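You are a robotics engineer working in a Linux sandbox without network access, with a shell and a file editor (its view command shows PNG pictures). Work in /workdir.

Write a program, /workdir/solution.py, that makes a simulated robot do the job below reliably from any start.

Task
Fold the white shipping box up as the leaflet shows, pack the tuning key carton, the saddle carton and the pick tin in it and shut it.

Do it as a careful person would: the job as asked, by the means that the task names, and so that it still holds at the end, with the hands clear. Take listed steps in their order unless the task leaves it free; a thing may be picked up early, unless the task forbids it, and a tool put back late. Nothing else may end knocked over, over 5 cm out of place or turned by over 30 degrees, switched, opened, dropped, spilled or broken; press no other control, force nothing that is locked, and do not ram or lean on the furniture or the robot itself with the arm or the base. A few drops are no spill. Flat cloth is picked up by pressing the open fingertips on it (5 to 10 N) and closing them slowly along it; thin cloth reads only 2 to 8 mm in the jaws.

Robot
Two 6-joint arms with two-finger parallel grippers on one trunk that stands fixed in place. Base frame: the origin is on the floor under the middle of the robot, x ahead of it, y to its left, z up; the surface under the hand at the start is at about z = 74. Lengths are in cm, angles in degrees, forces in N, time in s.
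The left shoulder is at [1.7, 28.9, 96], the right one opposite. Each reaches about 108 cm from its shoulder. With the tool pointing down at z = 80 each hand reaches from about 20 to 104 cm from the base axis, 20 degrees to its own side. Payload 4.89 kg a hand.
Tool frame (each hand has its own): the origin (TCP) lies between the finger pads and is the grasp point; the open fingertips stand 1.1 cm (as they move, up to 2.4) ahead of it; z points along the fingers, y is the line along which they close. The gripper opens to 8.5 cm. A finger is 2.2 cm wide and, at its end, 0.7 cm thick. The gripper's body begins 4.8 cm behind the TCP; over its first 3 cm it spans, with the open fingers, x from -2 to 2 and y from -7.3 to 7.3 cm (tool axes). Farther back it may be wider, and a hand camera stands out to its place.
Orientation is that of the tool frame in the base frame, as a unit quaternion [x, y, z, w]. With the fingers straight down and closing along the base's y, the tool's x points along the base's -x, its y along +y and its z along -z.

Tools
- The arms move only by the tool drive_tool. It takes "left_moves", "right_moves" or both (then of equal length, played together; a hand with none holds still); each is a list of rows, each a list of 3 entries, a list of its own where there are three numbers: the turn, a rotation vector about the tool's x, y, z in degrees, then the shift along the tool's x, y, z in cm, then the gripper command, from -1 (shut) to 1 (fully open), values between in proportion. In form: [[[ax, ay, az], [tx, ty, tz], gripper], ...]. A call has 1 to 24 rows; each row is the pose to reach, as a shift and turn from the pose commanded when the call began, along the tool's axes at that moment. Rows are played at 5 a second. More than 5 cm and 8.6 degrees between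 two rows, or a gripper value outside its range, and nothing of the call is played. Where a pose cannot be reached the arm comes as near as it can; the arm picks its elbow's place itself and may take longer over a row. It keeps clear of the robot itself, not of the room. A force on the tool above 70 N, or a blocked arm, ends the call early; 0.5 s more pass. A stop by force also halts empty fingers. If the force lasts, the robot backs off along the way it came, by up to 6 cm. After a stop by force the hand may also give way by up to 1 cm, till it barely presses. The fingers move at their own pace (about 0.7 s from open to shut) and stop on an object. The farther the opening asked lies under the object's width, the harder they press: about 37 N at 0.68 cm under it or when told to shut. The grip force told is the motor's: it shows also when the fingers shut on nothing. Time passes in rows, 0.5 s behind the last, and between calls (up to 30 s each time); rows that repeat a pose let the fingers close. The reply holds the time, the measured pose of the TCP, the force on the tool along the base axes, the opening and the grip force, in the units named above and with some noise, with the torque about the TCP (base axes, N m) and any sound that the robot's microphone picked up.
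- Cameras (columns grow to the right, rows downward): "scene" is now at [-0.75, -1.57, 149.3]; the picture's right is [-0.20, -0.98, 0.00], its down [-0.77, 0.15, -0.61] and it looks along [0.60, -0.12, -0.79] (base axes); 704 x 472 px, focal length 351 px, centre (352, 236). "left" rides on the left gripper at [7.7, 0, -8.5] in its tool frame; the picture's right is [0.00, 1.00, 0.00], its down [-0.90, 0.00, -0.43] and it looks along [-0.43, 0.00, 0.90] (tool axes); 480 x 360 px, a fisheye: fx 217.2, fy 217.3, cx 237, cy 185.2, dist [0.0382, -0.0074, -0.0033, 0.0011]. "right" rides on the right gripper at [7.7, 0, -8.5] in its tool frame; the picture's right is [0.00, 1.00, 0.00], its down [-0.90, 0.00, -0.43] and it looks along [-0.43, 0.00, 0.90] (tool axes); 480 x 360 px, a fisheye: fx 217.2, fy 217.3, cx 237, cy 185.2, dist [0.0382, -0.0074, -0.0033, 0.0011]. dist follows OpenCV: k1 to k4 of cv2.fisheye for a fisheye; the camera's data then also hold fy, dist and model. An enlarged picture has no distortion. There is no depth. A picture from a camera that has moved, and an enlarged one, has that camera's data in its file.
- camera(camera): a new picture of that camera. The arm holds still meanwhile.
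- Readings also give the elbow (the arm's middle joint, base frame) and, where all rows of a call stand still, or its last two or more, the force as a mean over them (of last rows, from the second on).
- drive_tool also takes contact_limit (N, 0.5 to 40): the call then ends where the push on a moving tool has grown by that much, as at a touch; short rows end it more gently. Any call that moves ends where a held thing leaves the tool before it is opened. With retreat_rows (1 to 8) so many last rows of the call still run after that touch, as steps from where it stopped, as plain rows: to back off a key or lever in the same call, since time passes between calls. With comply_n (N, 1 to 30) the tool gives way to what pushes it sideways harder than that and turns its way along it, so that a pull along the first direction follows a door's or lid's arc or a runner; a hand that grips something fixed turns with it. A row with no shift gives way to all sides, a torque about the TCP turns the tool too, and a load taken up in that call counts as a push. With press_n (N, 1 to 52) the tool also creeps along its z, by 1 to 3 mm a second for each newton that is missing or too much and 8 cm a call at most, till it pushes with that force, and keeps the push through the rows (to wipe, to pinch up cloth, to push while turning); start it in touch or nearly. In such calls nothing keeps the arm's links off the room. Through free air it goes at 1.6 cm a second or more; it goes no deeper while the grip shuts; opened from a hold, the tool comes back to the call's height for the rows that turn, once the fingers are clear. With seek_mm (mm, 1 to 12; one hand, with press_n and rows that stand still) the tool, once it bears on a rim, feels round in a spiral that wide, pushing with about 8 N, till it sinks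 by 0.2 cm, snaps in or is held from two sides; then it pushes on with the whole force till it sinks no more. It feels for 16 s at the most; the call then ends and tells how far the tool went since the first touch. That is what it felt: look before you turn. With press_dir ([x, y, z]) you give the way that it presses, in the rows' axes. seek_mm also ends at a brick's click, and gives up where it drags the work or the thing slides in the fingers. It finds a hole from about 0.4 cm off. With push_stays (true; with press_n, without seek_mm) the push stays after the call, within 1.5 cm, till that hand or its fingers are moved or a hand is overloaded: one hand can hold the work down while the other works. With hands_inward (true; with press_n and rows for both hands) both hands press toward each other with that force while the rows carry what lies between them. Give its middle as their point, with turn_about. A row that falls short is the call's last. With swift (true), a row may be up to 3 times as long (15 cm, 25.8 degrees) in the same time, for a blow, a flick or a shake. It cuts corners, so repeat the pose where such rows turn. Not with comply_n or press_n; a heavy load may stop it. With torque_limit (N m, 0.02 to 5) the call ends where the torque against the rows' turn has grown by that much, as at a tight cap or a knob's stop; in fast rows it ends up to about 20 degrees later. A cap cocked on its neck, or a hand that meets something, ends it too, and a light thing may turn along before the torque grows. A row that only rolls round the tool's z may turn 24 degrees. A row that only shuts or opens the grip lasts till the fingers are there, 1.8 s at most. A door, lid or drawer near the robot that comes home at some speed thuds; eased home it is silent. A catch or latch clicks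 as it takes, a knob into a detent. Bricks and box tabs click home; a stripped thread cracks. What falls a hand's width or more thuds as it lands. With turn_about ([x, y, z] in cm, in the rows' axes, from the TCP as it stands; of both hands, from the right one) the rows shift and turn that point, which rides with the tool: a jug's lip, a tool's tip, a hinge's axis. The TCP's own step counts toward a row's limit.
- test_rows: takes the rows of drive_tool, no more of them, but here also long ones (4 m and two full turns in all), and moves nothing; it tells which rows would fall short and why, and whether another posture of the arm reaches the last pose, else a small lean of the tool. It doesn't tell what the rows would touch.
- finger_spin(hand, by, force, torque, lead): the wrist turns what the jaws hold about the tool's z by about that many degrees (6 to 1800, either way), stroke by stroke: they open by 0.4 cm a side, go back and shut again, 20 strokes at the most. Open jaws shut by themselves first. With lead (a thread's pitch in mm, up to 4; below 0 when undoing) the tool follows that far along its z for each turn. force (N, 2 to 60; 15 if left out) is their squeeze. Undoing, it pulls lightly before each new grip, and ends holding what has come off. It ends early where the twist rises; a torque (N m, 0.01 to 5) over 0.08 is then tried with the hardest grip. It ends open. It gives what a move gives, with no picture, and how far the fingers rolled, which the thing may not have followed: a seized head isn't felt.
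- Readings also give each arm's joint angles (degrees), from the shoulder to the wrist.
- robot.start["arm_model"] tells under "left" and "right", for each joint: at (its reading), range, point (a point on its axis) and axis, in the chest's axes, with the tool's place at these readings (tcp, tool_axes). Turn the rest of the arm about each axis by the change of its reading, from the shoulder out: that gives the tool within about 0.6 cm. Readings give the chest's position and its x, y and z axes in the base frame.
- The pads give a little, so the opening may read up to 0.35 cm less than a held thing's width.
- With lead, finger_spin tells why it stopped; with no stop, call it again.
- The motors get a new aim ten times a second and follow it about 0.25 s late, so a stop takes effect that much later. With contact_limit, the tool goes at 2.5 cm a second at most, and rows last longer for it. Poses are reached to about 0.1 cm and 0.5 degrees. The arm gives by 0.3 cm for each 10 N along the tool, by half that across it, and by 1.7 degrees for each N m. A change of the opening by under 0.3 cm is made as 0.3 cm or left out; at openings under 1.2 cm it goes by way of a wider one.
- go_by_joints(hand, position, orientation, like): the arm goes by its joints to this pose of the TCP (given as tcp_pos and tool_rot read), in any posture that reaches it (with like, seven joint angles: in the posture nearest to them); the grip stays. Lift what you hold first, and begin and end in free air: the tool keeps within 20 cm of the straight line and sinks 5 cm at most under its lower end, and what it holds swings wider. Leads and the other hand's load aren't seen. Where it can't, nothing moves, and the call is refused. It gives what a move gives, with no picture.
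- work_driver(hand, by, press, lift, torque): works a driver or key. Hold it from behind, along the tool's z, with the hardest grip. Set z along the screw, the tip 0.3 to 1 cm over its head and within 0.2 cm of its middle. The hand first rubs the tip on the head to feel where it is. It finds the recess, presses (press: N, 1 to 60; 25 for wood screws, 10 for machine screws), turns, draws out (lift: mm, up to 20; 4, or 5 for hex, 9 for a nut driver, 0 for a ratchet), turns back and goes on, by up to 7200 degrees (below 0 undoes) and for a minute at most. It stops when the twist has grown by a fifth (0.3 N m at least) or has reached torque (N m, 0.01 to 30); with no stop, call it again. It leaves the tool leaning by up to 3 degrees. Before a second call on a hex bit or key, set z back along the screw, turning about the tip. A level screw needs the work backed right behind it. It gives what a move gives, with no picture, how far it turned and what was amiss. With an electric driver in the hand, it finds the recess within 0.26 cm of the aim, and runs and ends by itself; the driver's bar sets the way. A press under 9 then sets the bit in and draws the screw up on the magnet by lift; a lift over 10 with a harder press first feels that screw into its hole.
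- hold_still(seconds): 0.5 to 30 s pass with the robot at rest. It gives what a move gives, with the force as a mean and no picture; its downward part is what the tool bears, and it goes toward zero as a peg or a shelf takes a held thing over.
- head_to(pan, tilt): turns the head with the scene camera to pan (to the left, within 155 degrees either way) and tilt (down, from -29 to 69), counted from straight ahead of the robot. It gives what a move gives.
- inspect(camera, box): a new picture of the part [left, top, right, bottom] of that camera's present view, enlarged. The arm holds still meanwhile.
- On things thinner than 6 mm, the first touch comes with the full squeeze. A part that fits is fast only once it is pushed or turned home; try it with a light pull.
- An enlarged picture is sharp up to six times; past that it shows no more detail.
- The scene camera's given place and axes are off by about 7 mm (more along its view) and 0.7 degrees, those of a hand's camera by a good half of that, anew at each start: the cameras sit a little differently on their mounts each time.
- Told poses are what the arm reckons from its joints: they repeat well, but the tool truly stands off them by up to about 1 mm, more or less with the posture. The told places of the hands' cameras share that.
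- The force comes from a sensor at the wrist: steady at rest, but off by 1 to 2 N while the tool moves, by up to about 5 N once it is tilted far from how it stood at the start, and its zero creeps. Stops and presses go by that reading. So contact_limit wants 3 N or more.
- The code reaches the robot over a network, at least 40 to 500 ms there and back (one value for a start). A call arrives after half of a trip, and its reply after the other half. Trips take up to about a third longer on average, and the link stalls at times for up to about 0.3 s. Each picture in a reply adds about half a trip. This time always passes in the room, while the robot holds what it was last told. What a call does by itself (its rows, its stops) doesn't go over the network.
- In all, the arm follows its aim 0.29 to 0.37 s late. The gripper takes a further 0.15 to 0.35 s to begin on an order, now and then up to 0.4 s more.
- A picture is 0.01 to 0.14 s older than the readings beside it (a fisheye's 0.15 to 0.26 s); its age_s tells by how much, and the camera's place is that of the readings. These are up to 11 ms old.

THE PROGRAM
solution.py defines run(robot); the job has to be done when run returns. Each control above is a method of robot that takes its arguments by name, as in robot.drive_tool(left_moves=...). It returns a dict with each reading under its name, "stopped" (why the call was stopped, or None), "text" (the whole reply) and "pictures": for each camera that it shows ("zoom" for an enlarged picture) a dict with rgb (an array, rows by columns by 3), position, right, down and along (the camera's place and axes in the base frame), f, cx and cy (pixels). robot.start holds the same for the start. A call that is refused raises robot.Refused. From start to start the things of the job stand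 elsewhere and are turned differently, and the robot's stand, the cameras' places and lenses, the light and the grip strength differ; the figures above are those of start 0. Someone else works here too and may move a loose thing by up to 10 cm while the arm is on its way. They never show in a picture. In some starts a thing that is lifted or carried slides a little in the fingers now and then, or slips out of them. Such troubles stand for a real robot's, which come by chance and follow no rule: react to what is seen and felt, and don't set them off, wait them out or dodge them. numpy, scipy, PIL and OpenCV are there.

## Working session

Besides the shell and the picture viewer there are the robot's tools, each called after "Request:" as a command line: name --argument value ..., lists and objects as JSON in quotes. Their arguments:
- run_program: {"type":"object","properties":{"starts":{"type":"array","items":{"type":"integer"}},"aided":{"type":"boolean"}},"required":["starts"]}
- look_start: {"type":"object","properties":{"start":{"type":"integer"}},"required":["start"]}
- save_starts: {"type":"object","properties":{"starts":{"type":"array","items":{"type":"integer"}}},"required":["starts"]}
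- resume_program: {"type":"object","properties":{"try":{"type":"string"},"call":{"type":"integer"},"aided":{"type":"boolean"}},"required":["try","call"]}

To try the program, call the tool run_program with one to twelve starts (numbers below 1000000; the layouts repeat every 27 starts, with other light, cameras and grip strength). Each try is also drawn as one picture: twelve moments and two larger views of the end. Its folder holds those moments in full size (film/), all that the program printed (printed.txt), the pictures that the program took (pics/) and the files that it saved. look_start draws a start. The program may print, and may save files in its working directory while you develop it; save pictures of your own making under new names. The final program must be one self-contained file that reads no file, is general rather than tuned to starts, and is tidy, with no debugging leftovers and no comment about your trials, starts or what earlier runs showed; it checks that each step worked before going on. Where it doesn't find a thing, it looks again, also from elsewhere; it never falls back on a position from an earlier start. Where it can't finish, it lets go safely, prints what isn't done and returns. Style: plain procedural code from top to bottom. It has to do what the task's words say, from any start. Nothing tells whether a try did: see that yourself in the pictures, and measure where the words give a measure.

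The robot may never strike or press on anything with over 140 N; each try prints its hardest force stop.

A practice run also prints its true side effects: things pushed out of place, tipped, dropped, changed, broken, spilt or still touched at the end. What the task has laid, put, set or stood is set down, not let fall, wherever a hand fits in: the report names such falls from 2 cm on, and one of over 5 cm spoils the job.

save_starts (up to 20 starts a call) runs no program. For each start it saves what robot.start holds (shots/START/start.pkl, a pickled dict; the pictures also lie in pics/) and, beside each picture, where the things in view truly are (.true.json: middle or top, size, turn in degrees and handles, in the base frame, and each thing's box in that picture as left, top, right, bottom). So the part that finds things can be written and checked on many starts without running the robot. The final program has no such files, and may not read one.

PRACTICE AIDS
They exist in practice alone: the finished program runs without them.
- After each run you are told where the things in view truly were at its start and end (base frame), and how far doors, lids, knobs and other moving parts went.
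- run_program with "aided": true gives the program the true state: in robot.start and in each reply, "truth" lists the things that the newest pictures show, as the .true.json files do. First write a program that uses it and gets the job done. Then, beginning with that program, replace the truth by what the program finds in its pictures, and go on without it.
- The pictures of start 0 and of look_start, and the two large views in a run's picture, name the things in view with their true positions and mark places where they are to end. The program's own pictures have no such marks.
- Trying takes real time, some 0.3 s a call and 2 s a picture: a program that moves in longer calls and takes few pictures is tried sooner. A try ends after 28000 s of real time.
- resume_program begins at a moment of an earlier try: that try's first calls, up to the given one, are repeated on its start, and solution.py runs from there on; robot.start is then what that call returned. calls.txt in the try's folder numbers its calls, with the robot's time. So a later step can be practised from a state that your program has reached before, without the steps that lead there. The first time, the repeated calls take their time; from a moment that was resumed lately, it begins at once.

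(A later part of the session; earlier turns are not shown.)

```bash
cd /workdir; ls; ls dev runs; wc -l dev/p*.py; cat dev/build.sh; cat dev/p1_base.py dev/p2_move.py
```

```text
dev
pics
runs
shots
solution.py
start0
dev:
build.sh
dry.py
dry2.py
e.py
hook.py
lib.py
mk.sh
old_p4_drag.py
p1_base.py
p2_move.py
p3_vision.py
p4_plan.py
p5_fold.py
p6_pack.py
p7_run.py
steps.py
steps_033.py
tile.py
util.py

runs:
001_start0
004_start1
005_start1
006_start1
007_start1
008_start1
009_start1
010_start1
011_start1
012_start1
013_start1
014_start1
015_start1
016_start1
017_start1
018_start1
019_start1
020_start1
021_start1
022_start11
022_start18
023_start11
024_start11
025_start11
026_start11
027_start11
028_start11
029_start11
030_start11
031_start11
032_start11
033_start11
034_start2
035_start1
035_start20
036_start1
037_start1
037_start6
037_start8
038_start1
038_start20
038_start8
039_start20
040_start20
041_start1
041_start20
041_start24
041_start6
041_start8
042_start6
043_start6
044_start2
044_start20
044_start26
044_start3
044_start6
044_start8
   86 dev/p1_base.py
  155 dev/p2_move.py
  236 dev/p3_vision.py
  166 dev/p4_plan.py
  346 dev/p5_fold.py
  287 dev/p6_pack.py
   54 dev/p7_run.py
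 1330 total
#!/bin/sh
# build.sh [extra dev files] -> solution.py
cd /workdir; cat dev/p1_base.py dev/p2_move.py dev/p3_vision.py dev/p4_plan.py dev/p5_fold.py dev/p6_pack.py dev/p7_run.py "$@" > solution.py
"""Fold the white shipping box, pack the two cartons and the tin, and shut it.

Lengths are in cm and angles in degrees. The box frame has its origin on the
table under the middle of the box floor, with u across the box, v toward the
lid and z up. The place of a thing on the table is (x, y, yaw). A hand pose is
(TCP position, rotation matrix, jaw opening) in the base frame.
"""
import re

import cv2
import numpy as np
from scipy.ndimage import distance_transform_edt, map_coordinates
from scipy.optimize import least_squares
from scipy.spatial.transform import Rotation

TABLE = 74.0
CARD = 0.3
U, V, UP = np.eye(3)
HANDS = ("left", "right")
SHOULDER = {"left": (1.7, 28.9), "right": (1.7, -28.9)}
REACH_CENTRE = {"left": (0, 44.7), "right": (0, -44.7)}
PARKED = {"left": (45, 42, 100), "right": (42, -64, 100)}

# What is known so far: the last reply, the commanded poses, the cameras'
# corrections, the place of the box and the map of the table.
S = {}


class Trouble(Exception):
    """A step did not work."""


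# ---------------------------------------------------------------- geometry

def vec(*values):
    return np.array(values, float)


def sin(angle):
    return np.sin(np.radians(angle))


def cos(angle):
    return np.cos(np.radians(angle))


def turn_about(axis, angle):
    return Rotation.from_rotvec(axis * np.radians(angle)).as_matrix()


def angle_between(first, second):
    return np.degrees(Rotation.from_matrix(first.T @ second).magnitude())


def wrapped(angle, period=360):
    return (angle + period / 2) % period - period / 2


def placed(points, place):
    """Base-frame position of points of a thing; place may be an array of places."""
    place = np.asarray(place, float)
    shape = place.shape[:-1] + (1,) * (points.ndim - 1)
    x, y, yaw = (place[..., i].reshape(shape) for i in range(3))
    u, v, z = np.moveaxis(points, -1, 0)
    return np.stack(np.broadcast_arrays(x + u * cos(yaw) - v * sin(yaw),
                                        y + u * sin(yaw) + v * cos(yaw), TABLE + z), -1)


def box_axes():
    return turn_about(UP, S["box"][2])


def in_box(point):
    return box_axes().T @ (point - placed(np.zeros(3), S["box"]))


def apart(first, second):
    """How far two places of the box differ, as the mean gap of its two ends."""
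    ends = vec((0, -16, 0), (0, 26, 0))
    return np.linalg.norm(placed(ends, first) - placed(ends, second), axis=-1).mean(-1)


def place_grid(xs, ys, yaws):
    return np.stack(np.meshgrid(xs, ys, yaws, indexing="ij"), -1).reshape(-1, 3)


# ---------------------------------------------------------------- moving the hands

FINGERTIP = vec(*[(sx * x, sy * y, z) for x, y, z in ((0.8, 0.3, 0), (1.1, 0.3, -0.3), (0.65, 0.72, -0.6))
                  for sx in (-1, 1) for sy in (-1, 1)])


def reading(hand, name):
    return np.array(S["reply"][f"{hand}_{name}"], float)


def measured(hand):
    return reading(hand, "tcp_pos"), Rotation.from_quat(reading(hand, "tool_rot")).as_matrix()


def resync(hand):
    S[hand] = (*measured(hand), S[hand][2])


def wait(seconds):
    S["reply"] = S["robot"].hold_still(seconds=seconds)


def split_rows(paths, step, turn):
    """Cut the hands' paths into rows of at most step cm and turn degrees, played together."""
    rows, last = [], {hand: S[hand] for hand in paths}
    for poses in zip(*paths.values()):
        goal = dict(zip(paths, poses))
        count = int(np.ceil(max(max(np.linalg.norm(goal[hand][0] - last[hand][0]) / step,
                                    angle_between(last[hand][1], goal[hand][1]) / turn, 0.5)
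                                for hand in paths) - 1e-6))
        for share in np.arange(1, count + 1) / count:
            rows.append({})
            for hand in paths:
                (p0, r0, w0), (p1, r1, w1) = last[hand], goal[hand]
                part = Rotation.from_rotvec(share * Rotation.from_matrix(r0.T @ r1).as_rotvec())
                rows[-1][hand] = (p0 + share * (p1 - p0), r0 @ part.as_matrix(), w0 + share * (w1 - w0))
        last = goal
    return rows


def tool_row(start, pose):
    turn = Rotation.from_matrix(start[1].T @ pose[1]).as_rotvec(degrees=True)
    return [turn.tolist(), (start[1].T @ (pose[0] - start[0])).tolist(),
            float(np.clip(pose[2] / 4.25 - 1, -1, 1))]


def move(paths, step=4.0, turn=8.0, carrying=False, **options):
    """Drive hands through lists of poses. Gives False if a touch or a lost load ended it early."""
    rows = split_rows(paths, step, turn)
    while rows:
        count = 0
        while count < min(24, len(rows)) and all(angle_between(S[hand][1], pose[1]) < 160
                                                 for hand, pose in rows[count].items()):
            count += 1
        part, rows = rows[:count], rows[count:]
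        moves = {f"{hand}_moves": [tool_row(S[hand], row[hand]) for row in part] for hand in paths}
        S["reply"] = S["robot"].drive_tool(**moves, **options)
        S.update(part[-1])
        stopped = S["reply"]["stopped"]
        for hand in paths:
            position, rotation = measured(hand)
            miss = max(np.linalg.norm(position - S[hand][0]), angle_between(rotation, S[hand][1]) / 5)
            loaded = np.linalg.norm(reading(hand, "contact_force")) > 7
            short = f"{hand} hand out of reach" in S["reply"]["text"]
            if stopped or short or "press_n" in options or (miss > 0.3 and not loaded):
                resync(hand)
            if miss > 2.5 and not stopped and "press_n" not in options:
                raise Trouble(f"the {hand} hand cannot get to where it is needed")
        if stopped and "held thing" in stopped and not carrying:
            row = re.search(r"row (\d+)", stopped)
            rows = part[int(row[1]) - 1 if row else -1:] + rows
            rows = split_rows({hand: [row[hand] for row in rows] for hand in paths}, step, turn)
        elif stopped and ("held thing" in stopped or "contact_limit" in options):
            return False
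        elif stopped:
            raise Trouble(stopped)
    return True


def go(hand, *poses, **options):
    return move({hand: poses}, **options)


def shifted(hand, shift, width=None):
    position, rotation, opening = S[hand]
    return position + shift, rotation, opening if width is None else width


def spare_reach(hand, points):
    """How much farther than these points the hand can go while it stands upright near the table."""
    return 97 - np.linalg.norm(points[..., :2] - REACH_CENTRE[hand], axis=-1)


def rise(hand, height):
    """Lift the hand until its TCP is at least this high over the table, drawing it in if it is far out."""
    position = S[hand][0]
    if position[2] < TABLE + height - 0.3:
        inward = (REACH_CENTRE[hand] - position[:2]) * max(0, 6 - spare_reach(hand, position)) / 97
        go(hand, shifted(hand, vec(*inward, TABLE + height - position[2])))


def pointing_down(yaw):
    """Fingers down; at yaw 0 they close along y and the camera is on the robot's side."""
    return turn_about(UP, yaw) @ np.diag([-1.0, 1, -1])


def park(hand):
    rise(hand, 22)
    go(hand, (vec(*PARKED[hand]), pointing_down(0), S[hand][2]))


def tip_length(width):
    """How far the fingertips stand ahead of the TCP at this opening."""
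    return np.sqrt(5.75 ** 2 - (width / 2 - 0.57) ** 2) - 3.3


def tip_reach(rotation, direction):
    """How far the shut fingertips stand out from their middle in this direction."""
    return np.max(FINGERTIP @ rotation.T @ direction)


def lean(toward, angle, camera):
    """Tool axes in the box frame: leaning from upright toward a side, the camera on another."""
    z = -toward * sin(angle) - UP * cos(angle)
    x = camera - z * (camera @ z)
    x = x / np.linalg.norm(x)
    return np.column_stack([x, np.cross(z, x), z])


def at(point, rotation, width=0.0, finger=0):
    """The pose with the fingertips' middle, or the pad of finger +1 or -1, at a box-frame point."""
    rotation = box_axes() @ rotation
    tip = vec(0, finger * width / 2, tip_length(width))
    return placed(vec(*point), S["box"]) - rotation @ tip, rotation, width


def tip_now(hand, finger=0):
    position, rotation = measured(hand)
    width = S[hand][2]
    return in_box(position + rotation @ vec(0, finger * width / 2, tip_length(width)))


def press(hand, force, direction=-UP, rows=4, **options):
    """Push along a box-frame direction from where the hand is."""
    direction = S[hand][1].T @ box_axes() @ direction
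    go(hand, *[S[hand]] * rows, press_n=force, press_dir=direction.tolist(), **options)


def lift_off(hand, height):
    """End a push by lifting the hand."""
    resync(hand)
    go(hand, *[shifted(hand, height * UP)] * 2, step=2)
    resync(hand)
```

```bash
cd /workdir; cat dev/p3_vision.py
```

```text
# ---------------------------------------------------------------- seeing the card

def outline(*lines, z=CARD, spacing=0.5):
    """Samples of card edges, given for u > 0 and mirrored.

    Each sample is three points: on the edge, 1 mm along it and 1 mm outside.
    """
    samples = []
    for line in lines:
        for start, end in zip(line, line[1:]):
            start, end = vec(*start, z), vec(*end, z)
            length = np.linalg.norm(end - start)
            along = (end - start) / length
            for s in np.linspace(0.35, length - 0.35, max(1, int(length / spacing))):
                point = start + s * along
                samples.append([point, point + 0.1 * along, point + 0.1 * np.cross(along, UP)])
    return np.concatenate([samples, np.multiply(samples, (-1, 1, 1))])


FRONT = outline([(0, -18.7), (2.7, -18.7)], [(2.7, -19), (6.3, -19)],
                [(6.3, -18.7), (7.65, -18.7), (7.85, -13.6)])
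SIDES = outline([(8.45, -13.33), (12.3, -13.33), (13.28, -11.2), (13.28, -7.3)],
                [(13.45, -7.3), (13.45, 7.3)],
                [(13.28, 7.3), (13.28, 11.2), (12.3, 13.33), (8.45, 13.33)])
WINGS = outline([(8.7, 13.8), (9.4, 14.2), (10.15, 15), (11, 16.2), (12.2, 18.55),
                 (12.2, 24.9), (7.7, 26.6)])
FLAP = outline([(7.2, 27.25), (6.1, 31.72), (0, 31.72)])
LID = np.concatenate([WINGS, FLAP])
ENDS = np.concatenate([FRONT, LID])
BLANK = np.concatenate([ENDS, SIDES])


def corrected(picture, fix):
    """The picture with its camera shifted by fix[:3] and turned by fix[3:], in its own axes."""
    axes = np.column_stack([picture["right"], picture["down"], picture["along"]])
    right, down, along = (axes @ Rotation.from_rotvec(fix[3:], degrees=True).as_matrix()).T
    return dict(picture, position=picture["position"] + axes @ fix[:3],
                right=right, down=down, along=along)


def take(camera):
    picture = S["robot"].camera(camera=camera)["pictures"][camera]
    picture = dict(picture, camera=camera, rgb=picture["rgb"].astype(np.float32) + 1)
    return corrected(picture, S["fix"][camera])


def project(picture, points):
    """Pixel (column, row) of base-frame points."""
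    ray = points - picture["position"]
    x, y, z = ray @ picture["right"], ray @ picture["down"], ray @ picture["along"]
    if picture.get("model") == "fisheye":
        radius = np.hypot(x, y) + 1e-9
        angle = np.minimum(np.arctan2(radius, z), 1.5)
        scale = angle * np.polyval([*picture["dist"][::-1], 1], angle ** 2) / radius
    else:
        scale = 1 / np.maximum(z, 0.1)
    return np.stack([picture["cx"] - 0.5 + picture["f"] * scale * x,
                     picture["cy"] - 0.5 + picture.get("fy", picture["f"]) * scale * y], -1)


def channel(picture, index, pixels):
    return map_coordinates(picture["rgb"][..., index], [pixels[..., 1], pixels[..., 0]],
                           order=1, cval=1.0)


def card_on_wood(picture, inner, outer):
    """0..1: how clearly the inner pixels show white card and the outer ones wood."""
    red_in, blue_in, red_out, blue_out = (channel(picture, i, pixels)
                                          for pixels in (inner, outer) for i in (0, 2))
    brighter = np.log(blue_in / blue_out) / 0.5
    warmer = np.log(red_out / blue_out * blue_in / red_in) / 0.4
    plausible = (blue_out > 15) & (red_in > 0.85 * blue_in) & (red_in < 1.5 * blue_in)
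    return np.clip(np.minimum(brighter, warmer), 0, 1) * plausible


def edge_score(picture, edges, gap):
    """How well outlines, one per candidate, match the picture to within gap."""
    point, outward = edges[..., 0, :], 10 * gap * (edges[..., 2, :] - edges[..., 0, :])
    return card_on_wood(picture, project(picture, point - outward),
                        project(picture, point + outward)).sum(-1)


def find_edges(picture, pixels, span):
    """Look up to span cm to either side of projected edge samples for the real edge.

    Gives which were found, where, and the picture normals in cm per pixel.
    """
    point, along, outward = pixels[:, 0], pixels[:, 1] - pixels[:, 0], pixels[:, 2] - pixels[:, 0]
    normal = along[:, ::-1] * (1, -1) / (np.linalg.norm(along, axis=1, keepdims=True) + 1e-9)
    scale = 10 * (normal * outward).sum(1)
    normal, scale = normal * np.sign(scale)[:, None], np.abs(scale) + 1e-9
    steps = np.arange(-27, 27.1, 0.5)
    line = point[:, None] + steps[:, None] * normal[:, None]
    blue = channel(picture, 2, line)
    usable = card_on_wood(picture, line[:, :-10], line[:, 10:]) > 0.6
    usable &= np.abs(steps[5:-5]) <= np.maximum(span * scale, 1.5)[:, None]
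    best = ((blue[:, 4:-6] - blue[:, 6:-4]) * usable).argmax(1)
    rows = np.arange(len(best))
    window = blue[rows[:, None], best[:, None] + np.arange(11)]
    level = (window - window[:, -1:]) / (window[:, :1] - window[:, -1:] + 1e-6)
    offset = steps[best] + 0.5 * (np.clip(level, 0, 1).sum(1) - 0.5)
    found = usable[rows, best] & (scale > 1.5)
    return found, (point + offset[:, None] * normal)[found], (normal / scale[:, None])[found]


def fit_edges(model, guess, pictures, spans, pull=0.002):
    """Refine the parameters of model(parameters, picture), which gives projected edges.

    pull draws each parameter toward its guess. Gives the parameters and the
    Jacobian of the edge samples that match them.
    """
    best = guess = np.asarray(guess, float)
    pull = pull * np.ones(len(guess))
    for span in spans:
        seen = [find_edges(picture, model(best, picture), span) for picture in pictures]

        def misses(values):
            return np.concatenate([((model(values, picture)[found, 0] - pixels) * normals).sum(1)
                                   for picture, (found, pixels, normals) in zip(pictures, seen)])

        for _ in range(4):
            miss = misses(best)
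            jacobian = np.column_stack([misses(best + nudge) - miss for nudge in 0.01 * np.eye(len(best))]) / 0.01
            weighted = jacobian.T / (1 + (6 * miss / span) ** 2)
            best = best - np.linalg.solve(weighted @ jacobian + np.diag(pull),
                                          weighted @ miss + pull * (best - guess))
    return best, jacobian[np.abs(miss) < 0.12]


def search_box(edges, pictures, centre, radius, turn):
    """The place near centre at which the outline edges(picture) matches best."""
    for step, turn_step in ((2, 6), (0.6, 1.5)):
        offsets = np.arange(-radius, radius + 0.01, step)
        places = centre + place_grid(offsets, offsets, np.arange(-turn, turn + 0.01, turn_step))
        score = np.zeros(len(places))
        for picture in pictures:
            samples = edges(picture)
            samples = samples[::max(1, len(samples) // 40)]
            score += np.concatenate([edge_score(picture, placed(samples, part), 0.3 + 0.6 * step)
                                     for part in np.array_split(places, 20)])
        centre, radius, turn = places[score.argmax()], 1.5 * step, 1.5 * turn_step
    return centre


def fit_box(edges, pictures, guess):
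    """The place of the box and how many edge samples pin down its least certain direction."""
    def model(place, picture):
        return project(picture, placed(edges(picture), place))

    place, jacobian = fit_edges(model, guess, pictures, (1.5, 0.6, 0.3))
    jacobian = jacobian * (1, 1, 12)
    return place, np.linalg.eigvalsh(jacobian.T @ jacobian)[0]


def lying(edges):
    """The outline of parts that lie flat, which is the same from every viewpoint."""
    return lambda picture: edges


def tray(picture, front=True):
    """The outline of the folded walls: the foot of those seen from outside, the top of those seen from inside."""
    sides = outline([(8.1, -7.3), (8.1, 7.3)], z=5.45), outline([(8.25, -7.3), (8.25, 7.3)], z=0.15)
    fronts = outline([(0, -7.7), (7.8, -7.7)], z=5.6), outline([(0, -7.6), (7.8, -7.6)], z=0.15)
    samples = []
    for (top, foot), grazing in ((sides, 5), (fronts, 0))[:1 + front]:
        outside = 10 * ((in_box(picture["position"]) - top[:, 0]) * (top[:, 2] - top[:, 0])).sum(1)
        samples += [top[outside < -grazing], foot[outside > 1]]
    return np.concatenate(samples)


def track(edges, *cameras):
    """Update the place of the box from new pictures and give how far it had moved."""
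    wait(0.5)
    for cameras in (cameras, HANDS + ("scene",)):
        pictures = [take(camera) for camera in cameras]
        place, support = fit_box(edges, pictures, S["box"])
        other, other_support = fit_box(edges, pictures, search_box(edges, pictures, S["box"], 12, 30))
        if other_support > 1.5 * support:
            place, support = other, other_support
        if support > 8:
            moved, S["box"] = apart(place, S["box"]), place
            return moved
    raise Trouble("the box is not to be seen")


def approach(hand, point, rotation, width, edges, *cameras):
    """Go to a pose over the box, again if the box turns out to have moved meanwhile."""
    for _ in range(4):
        go(hand, at(point, rotation, width))
        if track(edges, hand, *cameras) < 1.5:
            return
    raise Trouble("the box does not stay in its place")


def find_blank():
    """Search the whole table for the flat blank, turning the head if it is not in view."""
    for pan, tilt in ((-10, 50), (-30, 55), (15, 55)):
        S["reply"] = S["robot"].head_to(pan=pan, tilt=tilt)
        pictures = [take("scene")]
        rough = search_box(lying(BLANK), pictures, vec(60, -15, 180), 34, 180)
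        S["box"], support = fit_box(lying(BLANK), pictures, rough)
        if support > 20:
            return
    raise Trouble("the flat box is not to be seen")


def calibrate_cameras():
    """Learn how each camera really sits from several views of the blank."""
    cameras = HANDS + ("scene",)
    for _ in range(3):
        S["fix"] = {camera: np.zeros(6) for camera in cameras}
        find_blank()
        pictures = [take("scene")]
        for hand, side in zip(HANDS, (1, -1)):
            middle = np.clip(placed(5 * V, S["box"]), (50, -15 + 8 * side, 0), (58, -5 + 5 * side, TABLE))
            for x, y, z, yaw in ((0, 14, 24, 0), (-4, -12, 24, 0), (0, -4, 20, -75), (0, 4, 20, 75)):
                go(hand, (middle + (x, side * y, z), pointing_down(side * yaw), 8.5))
                wait(0.5)
                pictures.append(take(hand))
            park(hand)
        pictures.append(take("scene"))

        def model(values, picture):
            fix = values[3:].reshape(3, 6)[cameras.index(picture["camera"])]
            return project(corrected(picture, fix), placed(BLANK, values[:3]))

        first, last = (fit_box(lying(BLANK), [pictures[i]], S["box"])[0] for i in (0, -1))
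        start = fit_box(lying(BLANK), pictures[1:-1], search_box(lying(BLANK), pictures[1:-1], last, 4, 6))[0]
        values, matched = fit_edges(model, np.r_[start, np.zeros(18)], pictures[1:], (2.5, 1.2, 0.6, 0.3),
                                    np.repeat([0.001, 0.1], [3, 18]))
        if apart(first, last) < 0.3 and len(matched) > 2 * len(BLANK):
            S["box"], S["fix"] = values[:3], dict(zip(cameras, values[3:].reshape(3, 6)))
            return
    raise Trouble("the cameras do not agree on where the box is")
```

```bash
cd /workdir; cat dev/p4_plan.py
```

```text
# ---------------------------------------------------------------- room on the table

MAP_CORNER, MAP_CELL, MAP_SHAPE = vec(5, -100), 0.5, (220, 320)
RIM = BLANK[::4, 0]

# Spots on the blank's edge that a finger can push: u, v and the heading of the push.
PUSHES = vec(*[(side * u, v, 90 + side * (heading - 90)) for side in (1, -1) for u, v, heading in (
    (0, -18.7, 90), (4.5, -19, 90), (7.75, -16.8, 180), (10.4, -13.33, 90), (13.28, -9.3, 180),
    (13.45, -3, 180), (13.45, 2, 180), (13.45, 5.8, 180), (13.28, 9.3, 180), (12.2, 21.7, 180),
    (10, 25.73, 249), (6.6, 29.7, 194), (4, 31.72, 270), (0, 31.72, 270))])
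BALANCE_V, GYRATION = 5.8, 15.5


def map_cells(points):
    return np.round((points[..., :2] - MAP_CORNER) / MAP_CELL).astype(np.int32)


def map_table(picture):
    """Note how far each spot is from anything that is not bare wood, from large things and from the table's edge."""
    xy = MAP_CORNER + MAP_CELL * np.moveaxis(np.indices(MAP_SHAPE), 0, -1)
    pixels = project(picture, np.dstack([xy, np.full(MAP_SHAPE, TABLE)]))
    red, green, blue = (np.log(channel(picture, i, pixels)) for i in range(3))
    colour = np.dstack([(red - blue) / 0.2, (red - green) / 0.12, red / 0.45])
    blank = np.zeros(MAP_SHAPE, np.uint8)
    for part in (BLANK[BLANK[:, 0, 1] < 0], SIDES, WINGS, FLAP):
        cv2.fillConvexPoly(blank, cv2.convexHull(map_cells(placed(part[:, 0], S["box"]))[:, ::-1]), 1)
    from_blank = distance_transform_edt(1 - blank) * MAP_CELL
    wood = np.median(colour[(from_blank > 2) & (from_blank < 8)], axis=0)
    bare = (np.abs(colour - wood).max(-1) < 1) | (from_blank < 1.6)
    _, labels = cv2.connectedComponents(cv2.morphologyEx(bare.astype(np.uint8), cv2.MORPH_OPEN,
                                                         np.ones((7, 7), np.uint8)))
    bare = labels == np.median(labels[blank > 0])
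    table = np.zeros(MAP_SHAPE, np.uint8)
    cv2.fillConvexPoly(table, cv2.convexHull(np.argwhere(bare & (from_blank > 4))[:, ::-1]), 1)
    near_edge = (np.cumsum(table, axis=0) < 8) & table.any(axis=0)
    S["clear"] = distance_transform_edt(bare | near_edge) * MAP_CELL
    large = cv2.morphologyEx(table.max(axis=0) * ~bare, cv2.MORPH_OPEN, np.ones((20, 20), np.uint8))
    S["from large things"] = distance_transform_edt(1 - large) * MAP_CELL
    S["on table"] = distance_transform_edt(table) * MAP_CELL


def room(kind, points):
    cells = np.clip(map_cells(points), 0, np.subtract(MAP_SHAPE, 1))
    return S[kind][cells[..., 0], cells[..., 1]]


def work_margin(places):
    """How much room and reach is to spare for folding with the box at these places."""
    fingers = vec((16.5, 1.5, 0), (16.5, -1.5, 0), (-16.5, 0, 0), (-20, 2, 0), (-20, -2, 0),
                  (2, -22, 0), (-2, -22, 0), (2, -25, 0), (-2, -25, 0), (2, 30, 0), (-2, 30, 0))
    x, y, yaw = np.moveaxis(places, -1, 0)
    return np.min([room("clear", placed(np.concatenate([RIM, fingers]), places)).min(-1) - 1,
                   room("on table", placed(fingers, places)).min(-1) - 2,
                   spare_reach("left", placed(vec(-11, -13, 0), places)),
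                   x - np.interp(y, [-27, -10], [54, 46]), 63 - x, y + 28, -y,
                   (16 - np.abs(wrapped(yaw - 166))) / 2], axis=0)


def best_work_place():
    places = place_grid(np.arange(46, 63.0), np.arange(-27, 0.0), np.arange(152, 181.0, 2))
    return places[np.argmax(np.minimum(work_margin(places), 3) - 0.03 * apart(places, S["box"]))]


def pushed(places, push):
    """Where the blank comes to lie when a spot on its edge is pushed on by 1 cm, and where that spot is then."""
    u, v, heading = np.moveaxis(push, -1, 0)
    spin = (u * sin(heading) - (v - BALANCE_V) * cos(heading)) / GYRATION ** 2
    step = 1 / np.hypot(cos(heading) - spin * (v - BALANCE_V), sin(heading) + spin * u)
    x, y, yaw = np.moveaxis(places, -1, 0)
    turn = np.degrees(step * spin)
    origin = x + 1j * y + step * (np.exp(1j * np.radians(heading)) + spin * BALANCE_V) \
        * np.exp(1j * np.radians(yaw + turn / 2))
    spot = origin + (u + 1j * v) * np.exp(1j * np.radians(yaw + turn))
    return np.stack([origin.real, origin.imag, yaw + turn], -1), np.stack([spot.real, spot.imag], -1)


def plan_push(goal):
    """The first of the pushes that best bring the blank to goal: its spot and its length."""
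    starts, costs, firsts = S["box"][None], np.zeros(1), None
    best_total, best = np.inf, None
    for _ in range(6):
        places, cost, ends = starts[:, None], costs[:, None] + 1.0, []
        for length in range(1, 25):
            places, finger = pushed(places, PUSHES)
            span = np.min([np.linalg.norm(finger - SHOULDER[hand], axis=-1) for hand in HANDS], axis=0)
            unsafe = (span < 34) | (span > 86) | (room("on table", finger) < 3) | (room("clear", finger) < 4)
            crowding = np.maximum(2.5 - room("clear", placed(RIM, places)).min(-1), 0)
            overhang = np.maximum(10 - room("on table", placed(BALANCE_V * V, places)), 0)
            cost = cost + 0.02 + 0.4 * crowding ** 2 + overhang + 100 * unsafe
            first = np.column_stack([PUSHES, [length] * len(PUSHES)]) if firsts is None else firsts[:, None]
            ends.append(np.dstack([places, cost, np.broadcast_to(first, (*cost.shape, 4))]))
        ends = np.reshape(ends, (-1, 8))
        total = ends[:, 3] + 1.5 * apart(ends[:, :3], goal)
        ends, lowest = ends[np.argsort(total)[:5000]], total.min()
        if lowest < best_total:
            best_total, best = lowest, ends[0, 4:]
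        _, distinct = np.unique(np.round(ends[:, :3] / (3, 3, 8)), axis=0, return_index=True)
        ends = ends[np.sort(distinct)[:80]]
        starts, costs, firsts = ends[:, :3], ends[:, 3], ends[:, 4:]
    return best[:3], int(best[3])


def pad_by_edge(hand, edge, outward, camera):
    """Set one pad on the table beside a flat card edge.

    Gives a function for poses with that pad so far outward from the edge and
    up from the table, or None if the pad came down on something else.
    """
    rotation = lean(outward, 5, camera)
    finger, table = np.sign(rotation[:, 1] @ outward), 0

    def beside(out, up):
        return at(edge + out * outward + (table + up) * UP, rotation, 5, finger)

    go(hand, beside(0.7, 8))
    go(hand, beside(0.7, 3), step=2)
    if go(hand, beside(0.7, 0.45), step=1, contact_limit=6):
        go(hand, beside(0.7, -0.5), step=0.12, contact_limit=3)
    height = tip_now(hand, finger)[2] - 0.02
    if height > 0.25:
        go(hand, beside(0.7, 8), step=2)
        return None
    table = height
    return beside


def push_blank(push, length):
    """Push a spot on the blank's edge with the pad of the hand that reaches it best."""
    places, spots = [S["box"]], []
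    for _ in range(length):
        place, spot = pushed(places[-1], push)
        places.append(place)
        spots.append(spot)
    hand, other = sorted(HANDS, key=lambda name: np.abs(np.linalg.norm(np.subtract(spots, SHOULDER[name]), axis=1)
                                                        - 55).max())
    if np.linalg.norm(S[other][0] - PARKED[other]) > 2:
        park(other)
    edge, outward = vec(*push[:2], 0), -vec(cos(push[2]), sin(push[2]), 0)
    camera = np.cross(outward, UP) * (1 if sin(push[2] + places[length // 2][2]) > 0 else -1)
    go(hand, at(edge - 3 * outward + 16 * UP, lean(outward, 0, camera), 5))
    if track(lying(BLANK), hand, "scene") > 1.5:
        return
    beside = pad_by_edge(hand, edge, outward, camera)
    if beside:
        poses = [beside(0.7, 0.08)]
        for _ in range(length):
            S["box"] = pushed(S["box"], push)[0]
            poses.append(beside(-0.1, 0.08))
        go(hand, *poses, step=0.6)
        go(hand, beside(0.7, 0.3), beside(0.7, 3), step=1)
    rise(hand, 12)
    go(hand, (vec(*placed(BALANCE_V * V, S["box"])[:2], TABLE + 24), pointing_down(0), 8.5))
    track(lying(BLANK), hand, "scene")


def move_blank():
    """Push the blank over the table until both hands have room and reach to fold it."""
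    for _ in range(16):
        goal = best_work_place()
        if work_margin(S["box"]) > min(1, work_margin(goal) - 0.8):
            break
        push_blank(*plan_push(goal))
    if work_margin(S["box"]) < -1.5:
        raise Trouble("there is no room to fold the box")
```

```bash
cd /workdir; cat dev/p5_fold.py
```

```text
# ---------------------------------------------------------------- folding the tray

def persist(what, step, *arguments):
    """Repeat a step until its own check passes."""
    for _ in range(3):
        if step(*arguments):
            return
    raise Trouble(f"{what} did not work")


def hold_floor(hand, u, v, rotation, width, force):
    """Press the floor of the box down with the fingertips, and leave the hand pressing."""
    z = CARD + tip_reach(rotation, -UP)
    go(hand, at((u, v, z + 2), rotation, width), step=2)
    go(hand, at((u, v, z + 0.25), rotation, width), step=2)
    press(hand, force, push_stays=True)
    if abs(tip_now(hand)[2] - z) > 0.5:
        raise Trouble("the fingertips are not on the floor of the box")


def meet_edge(hand, edge, outward, camera, force):
    """Press one pad against a flat card edge. Gives a function for poses from where it met the edge, or None."""
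    beside = pad_by_edge(hand, edge, outward, camera)
    if beside is None:
        return None
    go(hand, beside(0.1, 0))
    press(hand, force, -outward, rows=7)
    met = (in_box(measured(hand)[0]) - in_box(beside(0, 0)[0])) @ outward
    return lambda out, up: beside(met + out, up)


def push_point(hinge, outward, length, rotation, angle, overlap):
    """Where shut fingertips stand to hold a panel, hinged on the table, at an angle from beneath."""
    finger = rotation[:, 2]
    slope = np.degrees(np.arctan2(-finger[2], -finger @ outward))
    along, across = outward * cos(angle) + UP * sin(angle), UP * cos(angle) - outward * sin(angle)
    if angle < slope:
        back = UP * cos(slope) - outward * sin(slope)
        point = hinge + length * along - CARD / 2 * across + overlap * finger - back * tip_reach(rotation, back)
    else:
        point = hinge + (length - overlap) * along - across * (CARD / 2 + tip_reach(rotation, across))
    return vec(*point[:2], max(point[2], tip_reach(rotation, -UP) + 0.08))


def fold_side(sign):
    """Prise a side wall off the table and fold it far over, so that it springs back to upright."""
    outward, hinge = sign * U, vec(sign * 8.15, 0, CARD / 2)
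    beside = meet_edge("right", 13.45 * outward, outward, V, 9)
    if beside is None:
        return False
    go("right", *[beside((5.1 - 0.004 * a) * cos(a) - 5.25, (5.1 - 0.004 * a) * sin(a))
                  for a in range(0, 43, 2)])
    go("right", beside(-0.7, 2.8), beside(-0.1, 2), beside(1, 2), step=0.5)

    def pushing(angle):
        rotation = lean(outward, np.interp(angle, [60, 130], [18, 30]), V)
        return at(push_point(hinge, outward, 5.3, rotation, angle, 1.4), rotation)

    rotation = lean(outward, 18, V)
    start = push_point(hinge, outward, 5.3, rotation, 15, 1.6)
    go("right", shifted("right", box_axes() @ (outward + 2 * UP)),
       at(start + 1.5 * outward + 4 * UP, rotation, 2), at(start + 1.5 * outward + UP, rotation), step=2)
    track(lying(ENDS), "left")
    go("right", at(start + 0.8 * outward, rotation),
       *[pushing(a) for a in np.linspace(15, 160, 20)], *[pushing(160)] * 3)
    wait(8)
    spring = reading("right", "contact_force")
    go("right", *[pushing(a) for a in np.linspace(160, 70, 8)], step=2)
    rise("right", 16)
    track(lying(ENDS), "left", "right")
    S["note"] = np.linalg.norm(spring - reading("right", "contact_force"))
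    return S["note"] > 1.2


def fold_sides():
    holding = lean(-V, 37, V)
    move({"left": [at((-2, -3, 13), holding)], "right": [at((12, 16, 14), lean(V, 0, V), 5)]})
    approach("left", (-2, 0, 9), holding, 0, lying(BLANK))
    for sign in (1, -1):
        hold_floor("left", -2 * sign, 0, holding, 0, 35)
        track(lying(ENDS), "left", "right")
        go("right", at((13 * sign, 12, 14), lean(V, 0, V), 5))
        persist("folding a side wall", fold_side, sign)
        go("right", at((14 * sign, 16, 14), lean(V, 0, V), 5))
        go("right", at((-12, 16, 14), lean(V, 0, V), 5))
        lift_off("left", 3)


def fold_ear(hand, u_sign, v_sign):
    """Sweep an ear round its upright crease, well past square."""
    straight, inward = v_sign * V, -u_sign * U
    hinge, rotation = vec(u_sign * 8.15, v_sign * 7.3, 0.8), lean(v_sign * V, 15, U)

    def pushing(angle, up=0):
        along = straight * cos(angle) + inward * sin(angle)
        across = inward * cos(angle) - straight * sin(angle)
        return at(hinge + 4.2 * along - across * (CARD / 2 + tip_reach(rotation, across)) + up * UP, rotation)

    go(hand, pushing(-50, 7))
    go(hand, pushing(-50), step=2)
    go(hand, *[pushing(a) for a in np.linspace(-35, 145, 21)], *[pushing(145)] * 3)
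    wait(3)
    spring = reading(hand, "contact_force")
    go(hand, *[pushing(a) for a in np.linspace(145, 40, 8)], pushing(40, 7), step=2)
    wait(0.5)
    S["note"] = np.linalg.norm(spring - reading(hand, "contact_force"))
    return S["note"] > 0.3


def fold_ears():
    go("right", at((-12, 14, 12), lean(V, 15, U)))
    hold_floor("left", 0, -4, lean(-V, 37, V), 1.5, 25)
    track(lying(ENDS), "left", "right")
    for u_sign in (-1, 1):
        persist("folding a back ear", fold_ear, "right", u_sign, 1)
    go("right", at((0, 24, 20), lean(V, 0, U)))
    lift_off("left", 9)
    go("left", at((0, -24, 20), lean(-V, 0, U), 1.5))
    go("left", at((-10, -14, 12), lean(-V, 15, U)))
    approach("right", (0, 3, 10), lean(V, 30, V), 1.5, lying(ENDS), "left")
    hold_floor("right", 0, 3, lean(V, 30, V), 1.5, 25)
    for u_sign in (-1, 1):
        track(lying(ENDS), "left")
        persist("folding a front ear", fold_ear, "left", u_sign, -1)


def fold_front():
    """Raise the front wall, roll the inner wall over the ears and pinch its tabs into the slots."""
    go("left", at((0, -17, 14), lean(-V, 5, U), 5))
    track(lying(ENDS), "left")
    beside = meet_edge("left", -18.75 * V, -V, U, 5)
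    if beside is None:
        return False

    def lifting(angle, slack=0):
        return beside((5.5 + slack) * cos(angle) - 5.55, (5.5 + slack) * sin(angle))

    go("left", *[lifting(a) for a in np.linspace(0, 50, 18)], *[lifting(50)] * 5)
    go("left", lifting(40, 0.1), lifting(30, 0.4), lifting(25, 1.5), step=0.5)
    go("left", shifted("left", box_axes() @ (5 * UP - V)), step=2)
    track(walls_and_lid, "left", "scene")

    def inner_pad(out, up, tilt, width):
        rotation = lean(-V, tilt, U)
        return at((0, -7.65 - out, up), rotation, width, np.sign(rotation[:, 1] @ V))

    def rolling(angle):
        radius = np.interp(angle, [0, 90, 150], [3.6, 3.5, 4.4])
        tilt = np.interp(angle, [0, 60, 90, 150], [30, 25, 22, 0])
        along, across = vec(-sin(angle), cos(angle)), vec(-cos(angle), -sin(angle))
        finger, back = vec(sin(tilt), cos(tilt)), vec(-cos(tilt), sin(tilt))
        corner = max((0 * back, 0.3 * back, 0.72 * back + 0.6 * finger), key=lambda point: point @ across)
        out, up = (vec(-0.66 * sin(angle / 2), 5.47 + 0.66 * cos(angle / 2))
                   + radius * along - CARD / 2 * across - corner)
        return inner_pad(out, up, tilt, 4.6 if angle < 85 else (0.25 - out) / cos(tilt))

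    go("left", inner_pad(13, 6, 35, 0), inner_pad(13, 0.4, 35, 0), step=2)
    go("left", inner_pad(11, 0.4, 35, 0), inner_pad(10, 0.9, 35, 0),
       *[inner_pad(9.3 * cos(a), 9.3 * sin(a), 35, 0) for a in range(15, 50, 5)], step=0.5)
    go("left", *[inner_pad(9.2 * cos(a), 9.2 * sin(a), 33, np.interp(a, [50, 85], [0, 4.6]))
                 for a in range(50, 91, 5)], *[rolling(a) for a in range(30, 61, 6)])
    go("left", *[rolling(a) for a in np.linspace(60, 155, 23)])
    go("left", *[inner_pad(0.2 - width, 1.3, 0, width) for width in (2.4, 2, 1.6, 1.2, 0.8, 0.8, 0.8)])
    go("left", *[inner_pad(-0.33, 1.3, 0, 0)] * 4)
    for lift in (0.6, 0.8, 1.0):
        if reading("left", "width") > 1.2:
            go("left", *[inner_pad(-0.33, 1.3 + share * lift, 0, 0) for share in (0.33, 0.67, 1, 1, 0.5, 0, 0)])
    thickness = reading("left", "width")
    go("left", *[inner_pad(-1.6, 1.5, 0, 2.6)] * 3, inner_pad(-1.6, 8, 0, 2.6), step=2)
    if thickness > 1.2:
        raise Trouble("the tabs do not go into their slots")
    return thickness > 0.7


def click_tabs():
    """Press the top of the front wall down until it is square and its tabs are home."""
    rotation = lean(-V, 0, U)
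    go("left", *[at((0, -7.3, 7.5), rotation)] * 3)
    go("left", at((0, -7.3, 6), rotation), step=0.5)
    press("left", 8, rows=5)
    press("left", 20, rows=6)
    height = tip_now("left")[2]
    lift_off("left", 4)
    return 5.3 < height < 5.8


def walls_and_lid(picture):
    return np.concatenate([tray(picture, front=False), LID])


def tray_and_lid(picture):
    return np.concatenate([tray(picture), LID])


# ---------------------------------------------------------------- folding the lid

def rising(angle):
    """The direction toward the lid, raised by an angle about the creases that run along u."""
    return vec(0, cos(angle), sin(angle))


def lid_hinge(wall):
    return vec(0, 7.65, CARD / 2) + 5.3 * rising(wall)


def flap_hinge(wall, lid):
    return lid_hinge(wall) + 14.3 * rising(wall + lid)


def on_flap(wall, lid, slope, width, out=0.0):
    """The pose that pinches the flap, which points at slope from the table."""
    return at(flap_hinge(wall, lid) + (1.4 + out) * rising(slope), lean(V, 90 - slope, U), width)


def card_pinched(hand):
    return 0.15 < reading(hand, "width") < 0.6


def grip_front_wall():
    rotation = lean(-V, 0, U)
    approach("left", (0, -7.32, 10), rotation, 3, tray_and_lid, "right")
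    go("left", at((0, -7.32, 2.5), rotation, 3), step=1, contact_limit=5)
    go("left", *[at((0, -7.32, 2.5), rotation, 0.6)] * 4)
    if 0.8 < reading("left", "width") < 1.3:
        return True
    go("left", *[shifted("left", 0, 3)] * 3, shifted("left", 8 * UP, 3), step=2)
    return False


def slide_tray(place):
    """Slide the tray, held by its front wall, to a place on the table."""
    position, rotation, width = S["left"]
    point, rotation = in_box(position), box_axes().T @ rotation
    S["box"] = vec(*place)
    go("left", (placed(point, place), box_axes() @ rotation, width), step=1, turn=3)


def raise_lid():
    """Prise the flap up, pinch it and swing the lid and the back wall up by it."""
    approach("right", (0, 28, 12), lean(V, 5, U), 5, tray_and_lid, "left")
    beside = meet_edge("right", 31.75 * V, V, U, 8)
    if beside is None:
        return False

    def lifting(angle, slack=0):
        radius = 4.35 - 0.015 * min(angle, 20) + slack
        return beside(radius * cos(angle) - 4.45, radius * sin(angle))

    def scooping(angle):
        return beside(4.45 * cos(angle) + 0.15 * sin(angle) - 4.3, 0.12 + 4.45 * (sin(angle) - sin(15)))

    go("right", *[lifting(a) for a in np.linspace(0, 40, 18)], *[lifting(40)] * 5)
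    go("right", lifting(32, 0.3), lifting(25, 0.7), lifting(20, 1.8), step=0.5)
    go("right", beside(1.1, 0.12), beside(0.3, 0.12), *[scooping(a) for a in np.linspace(15, 88, 18)], step=0.5)
    go("right", beside(-4, 1.6), *[on_flap(0, 0, 90, 0)] * 5, step=0.5)
    if not card_pinched("right"):
        go("right", *[on_flap(0, 0, 90, 5)] * 3, on_flap(0, 0, 90, 5, 8), step=2)
        return False
    go("right", *[on_flap(a, min(a, 10), np.interp(a, [0, 90], [90, 82]), 0) for a in np.linspace(0, 90, 20)])
    wait(5)
    go("right", *[on_flap(a, 5, np.interp(a, [50, 90], [52, 82]), 0) for a in np.linspace(90, 50, 10)],
       *[on_flap(50, 5, 52, 0)] * 8)
    held = card_pinched("right")
    go("right", *[on_flap(50, 5, 52, 6)] * 3, on_flap(50, 5, 52, 6, 6), step=2)
    S["wall"] = 43.0
    if not held:
        raise Trouble("the flap slipped while the lid was raised")
    return True


def lid_work_place():
    """A place for the tray, with a clear way to it, where the right hand reaches both wings."""
    places = place_grid(np.arange(53, 57.0), np.arange(-24, -9.0), [185])
    corners = outline([(0, -9), (9, -9), (9, 9)], spacing=1.5)[:, 0]
    way = np.linspace(S["box"], places, 8)[1:]
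    clear = room("clear", placed(corners, way)).min(axis=(0, 2))
    return places[np.argmax(np.minimum(clear, 3) - 0.1 * np.linalg.norm(places[:, :2] - (54, -17), axis=1))]


def fold_wing(sign):
    """Pinch a wing of the raised lid and roll it far over, so that it springs back to square."""
    along, normal = rising(S["wall"]), rising(S["wall"] + 90)
    hinge = lid_hinge(S["wall"]) + sign * 7.7 * U + 10.7 * along

    def holding(angle, width, out=0):
        wing = sign * cos(angle) * U + sin(angle) * normal
        z = -cos(40) * along - sin(40) * wing
        x = sign * (cos(40) * wing - sin(40) * along)
        return at(hinge + 3.2 * wing - out * z, np.column_stack([x, np.cross(z, x), z]), width)

    go("right", holding(0, 6, 7))
    go("right", holding(0, 6), step=2)
    go("right", *[holding(0, 0)] * 5)
    if not card_pinched("right"):
        go("right", *[holding(0, 6)] * 3, holding(0, 6, 7), step=2)
        return False
    go("right", *[holding(a, 0) for a in np.linspace(0, 153, 23)])
    wait(8)
    held = card_pinched("right")
    go("right", *[holding(a, 0) for a in np.linspace(153, 92, 10)])
    go("right", *[holding(92, 2)] * 3, holding(92, 2, 7), step=2)
    if not held:
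        raise Trouble("a wing slipped while it was folded")
    return True


def fold_flap():
    """Fold the flap only just past square: the spring left in it keeps the box shut."""
    rest = S["wall"]

    def holding(angle, width, out=0):
        wall = np.interp(angle, [60, 100], [rest, 32])
        return on_flap(wall, 0, wall + angle, width, 1 + out)

    go("right", holding(0, 6, 6))
    go("right", holding(0, 6), step=2)
    go("right", *[holding(0, 0)] * 5)
    if not card_pinched("right"):
        go("right", *[holding(0, 6)] * 3, holding(0, 6, 6), step=2)
        return False
    go("right", *[holding(a, 0) for a in np.linspace(0, 100, 16)])
    wait(5)
    held = card_pinched("right")
    go("right", *[holding(a, 0) for a in np.linspace(100, 60, 8)], *[holding(60, 0)] * 10)
    go("right", *[holding(60, 2)] * 3, holding(60, 2, 5), step=2)
    if not held:
        raise Trouble("the flap slipped while it was folded")
    return True


def fold_lid():
    lift_off("right", 9)
    go("right", at((0, 22, 14), lean(V, 5, U), 5))
    persist("gripping the front wall", grip_front_wall)
    slide_tray((*placed(-4 * V, S["box"])[:2], S["box"][2]))
    persist("raising the lid", raise_lid)
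    x, y, _ = lid_work_place()
    for sign, yaw in ((1, 192), (-1, 178)):
        slide_tray((x, y, yaw))
        track(tray, "left", "scene")
        persist("folding a wing", fold_wing, sign)
        S["wall"] = 40.0
    persist("folding the flap", fold_flap)
    go("left", *[shifted("left", 0, 3)] * 3, shifted("left", 10 * UP, 3), step=2)
```

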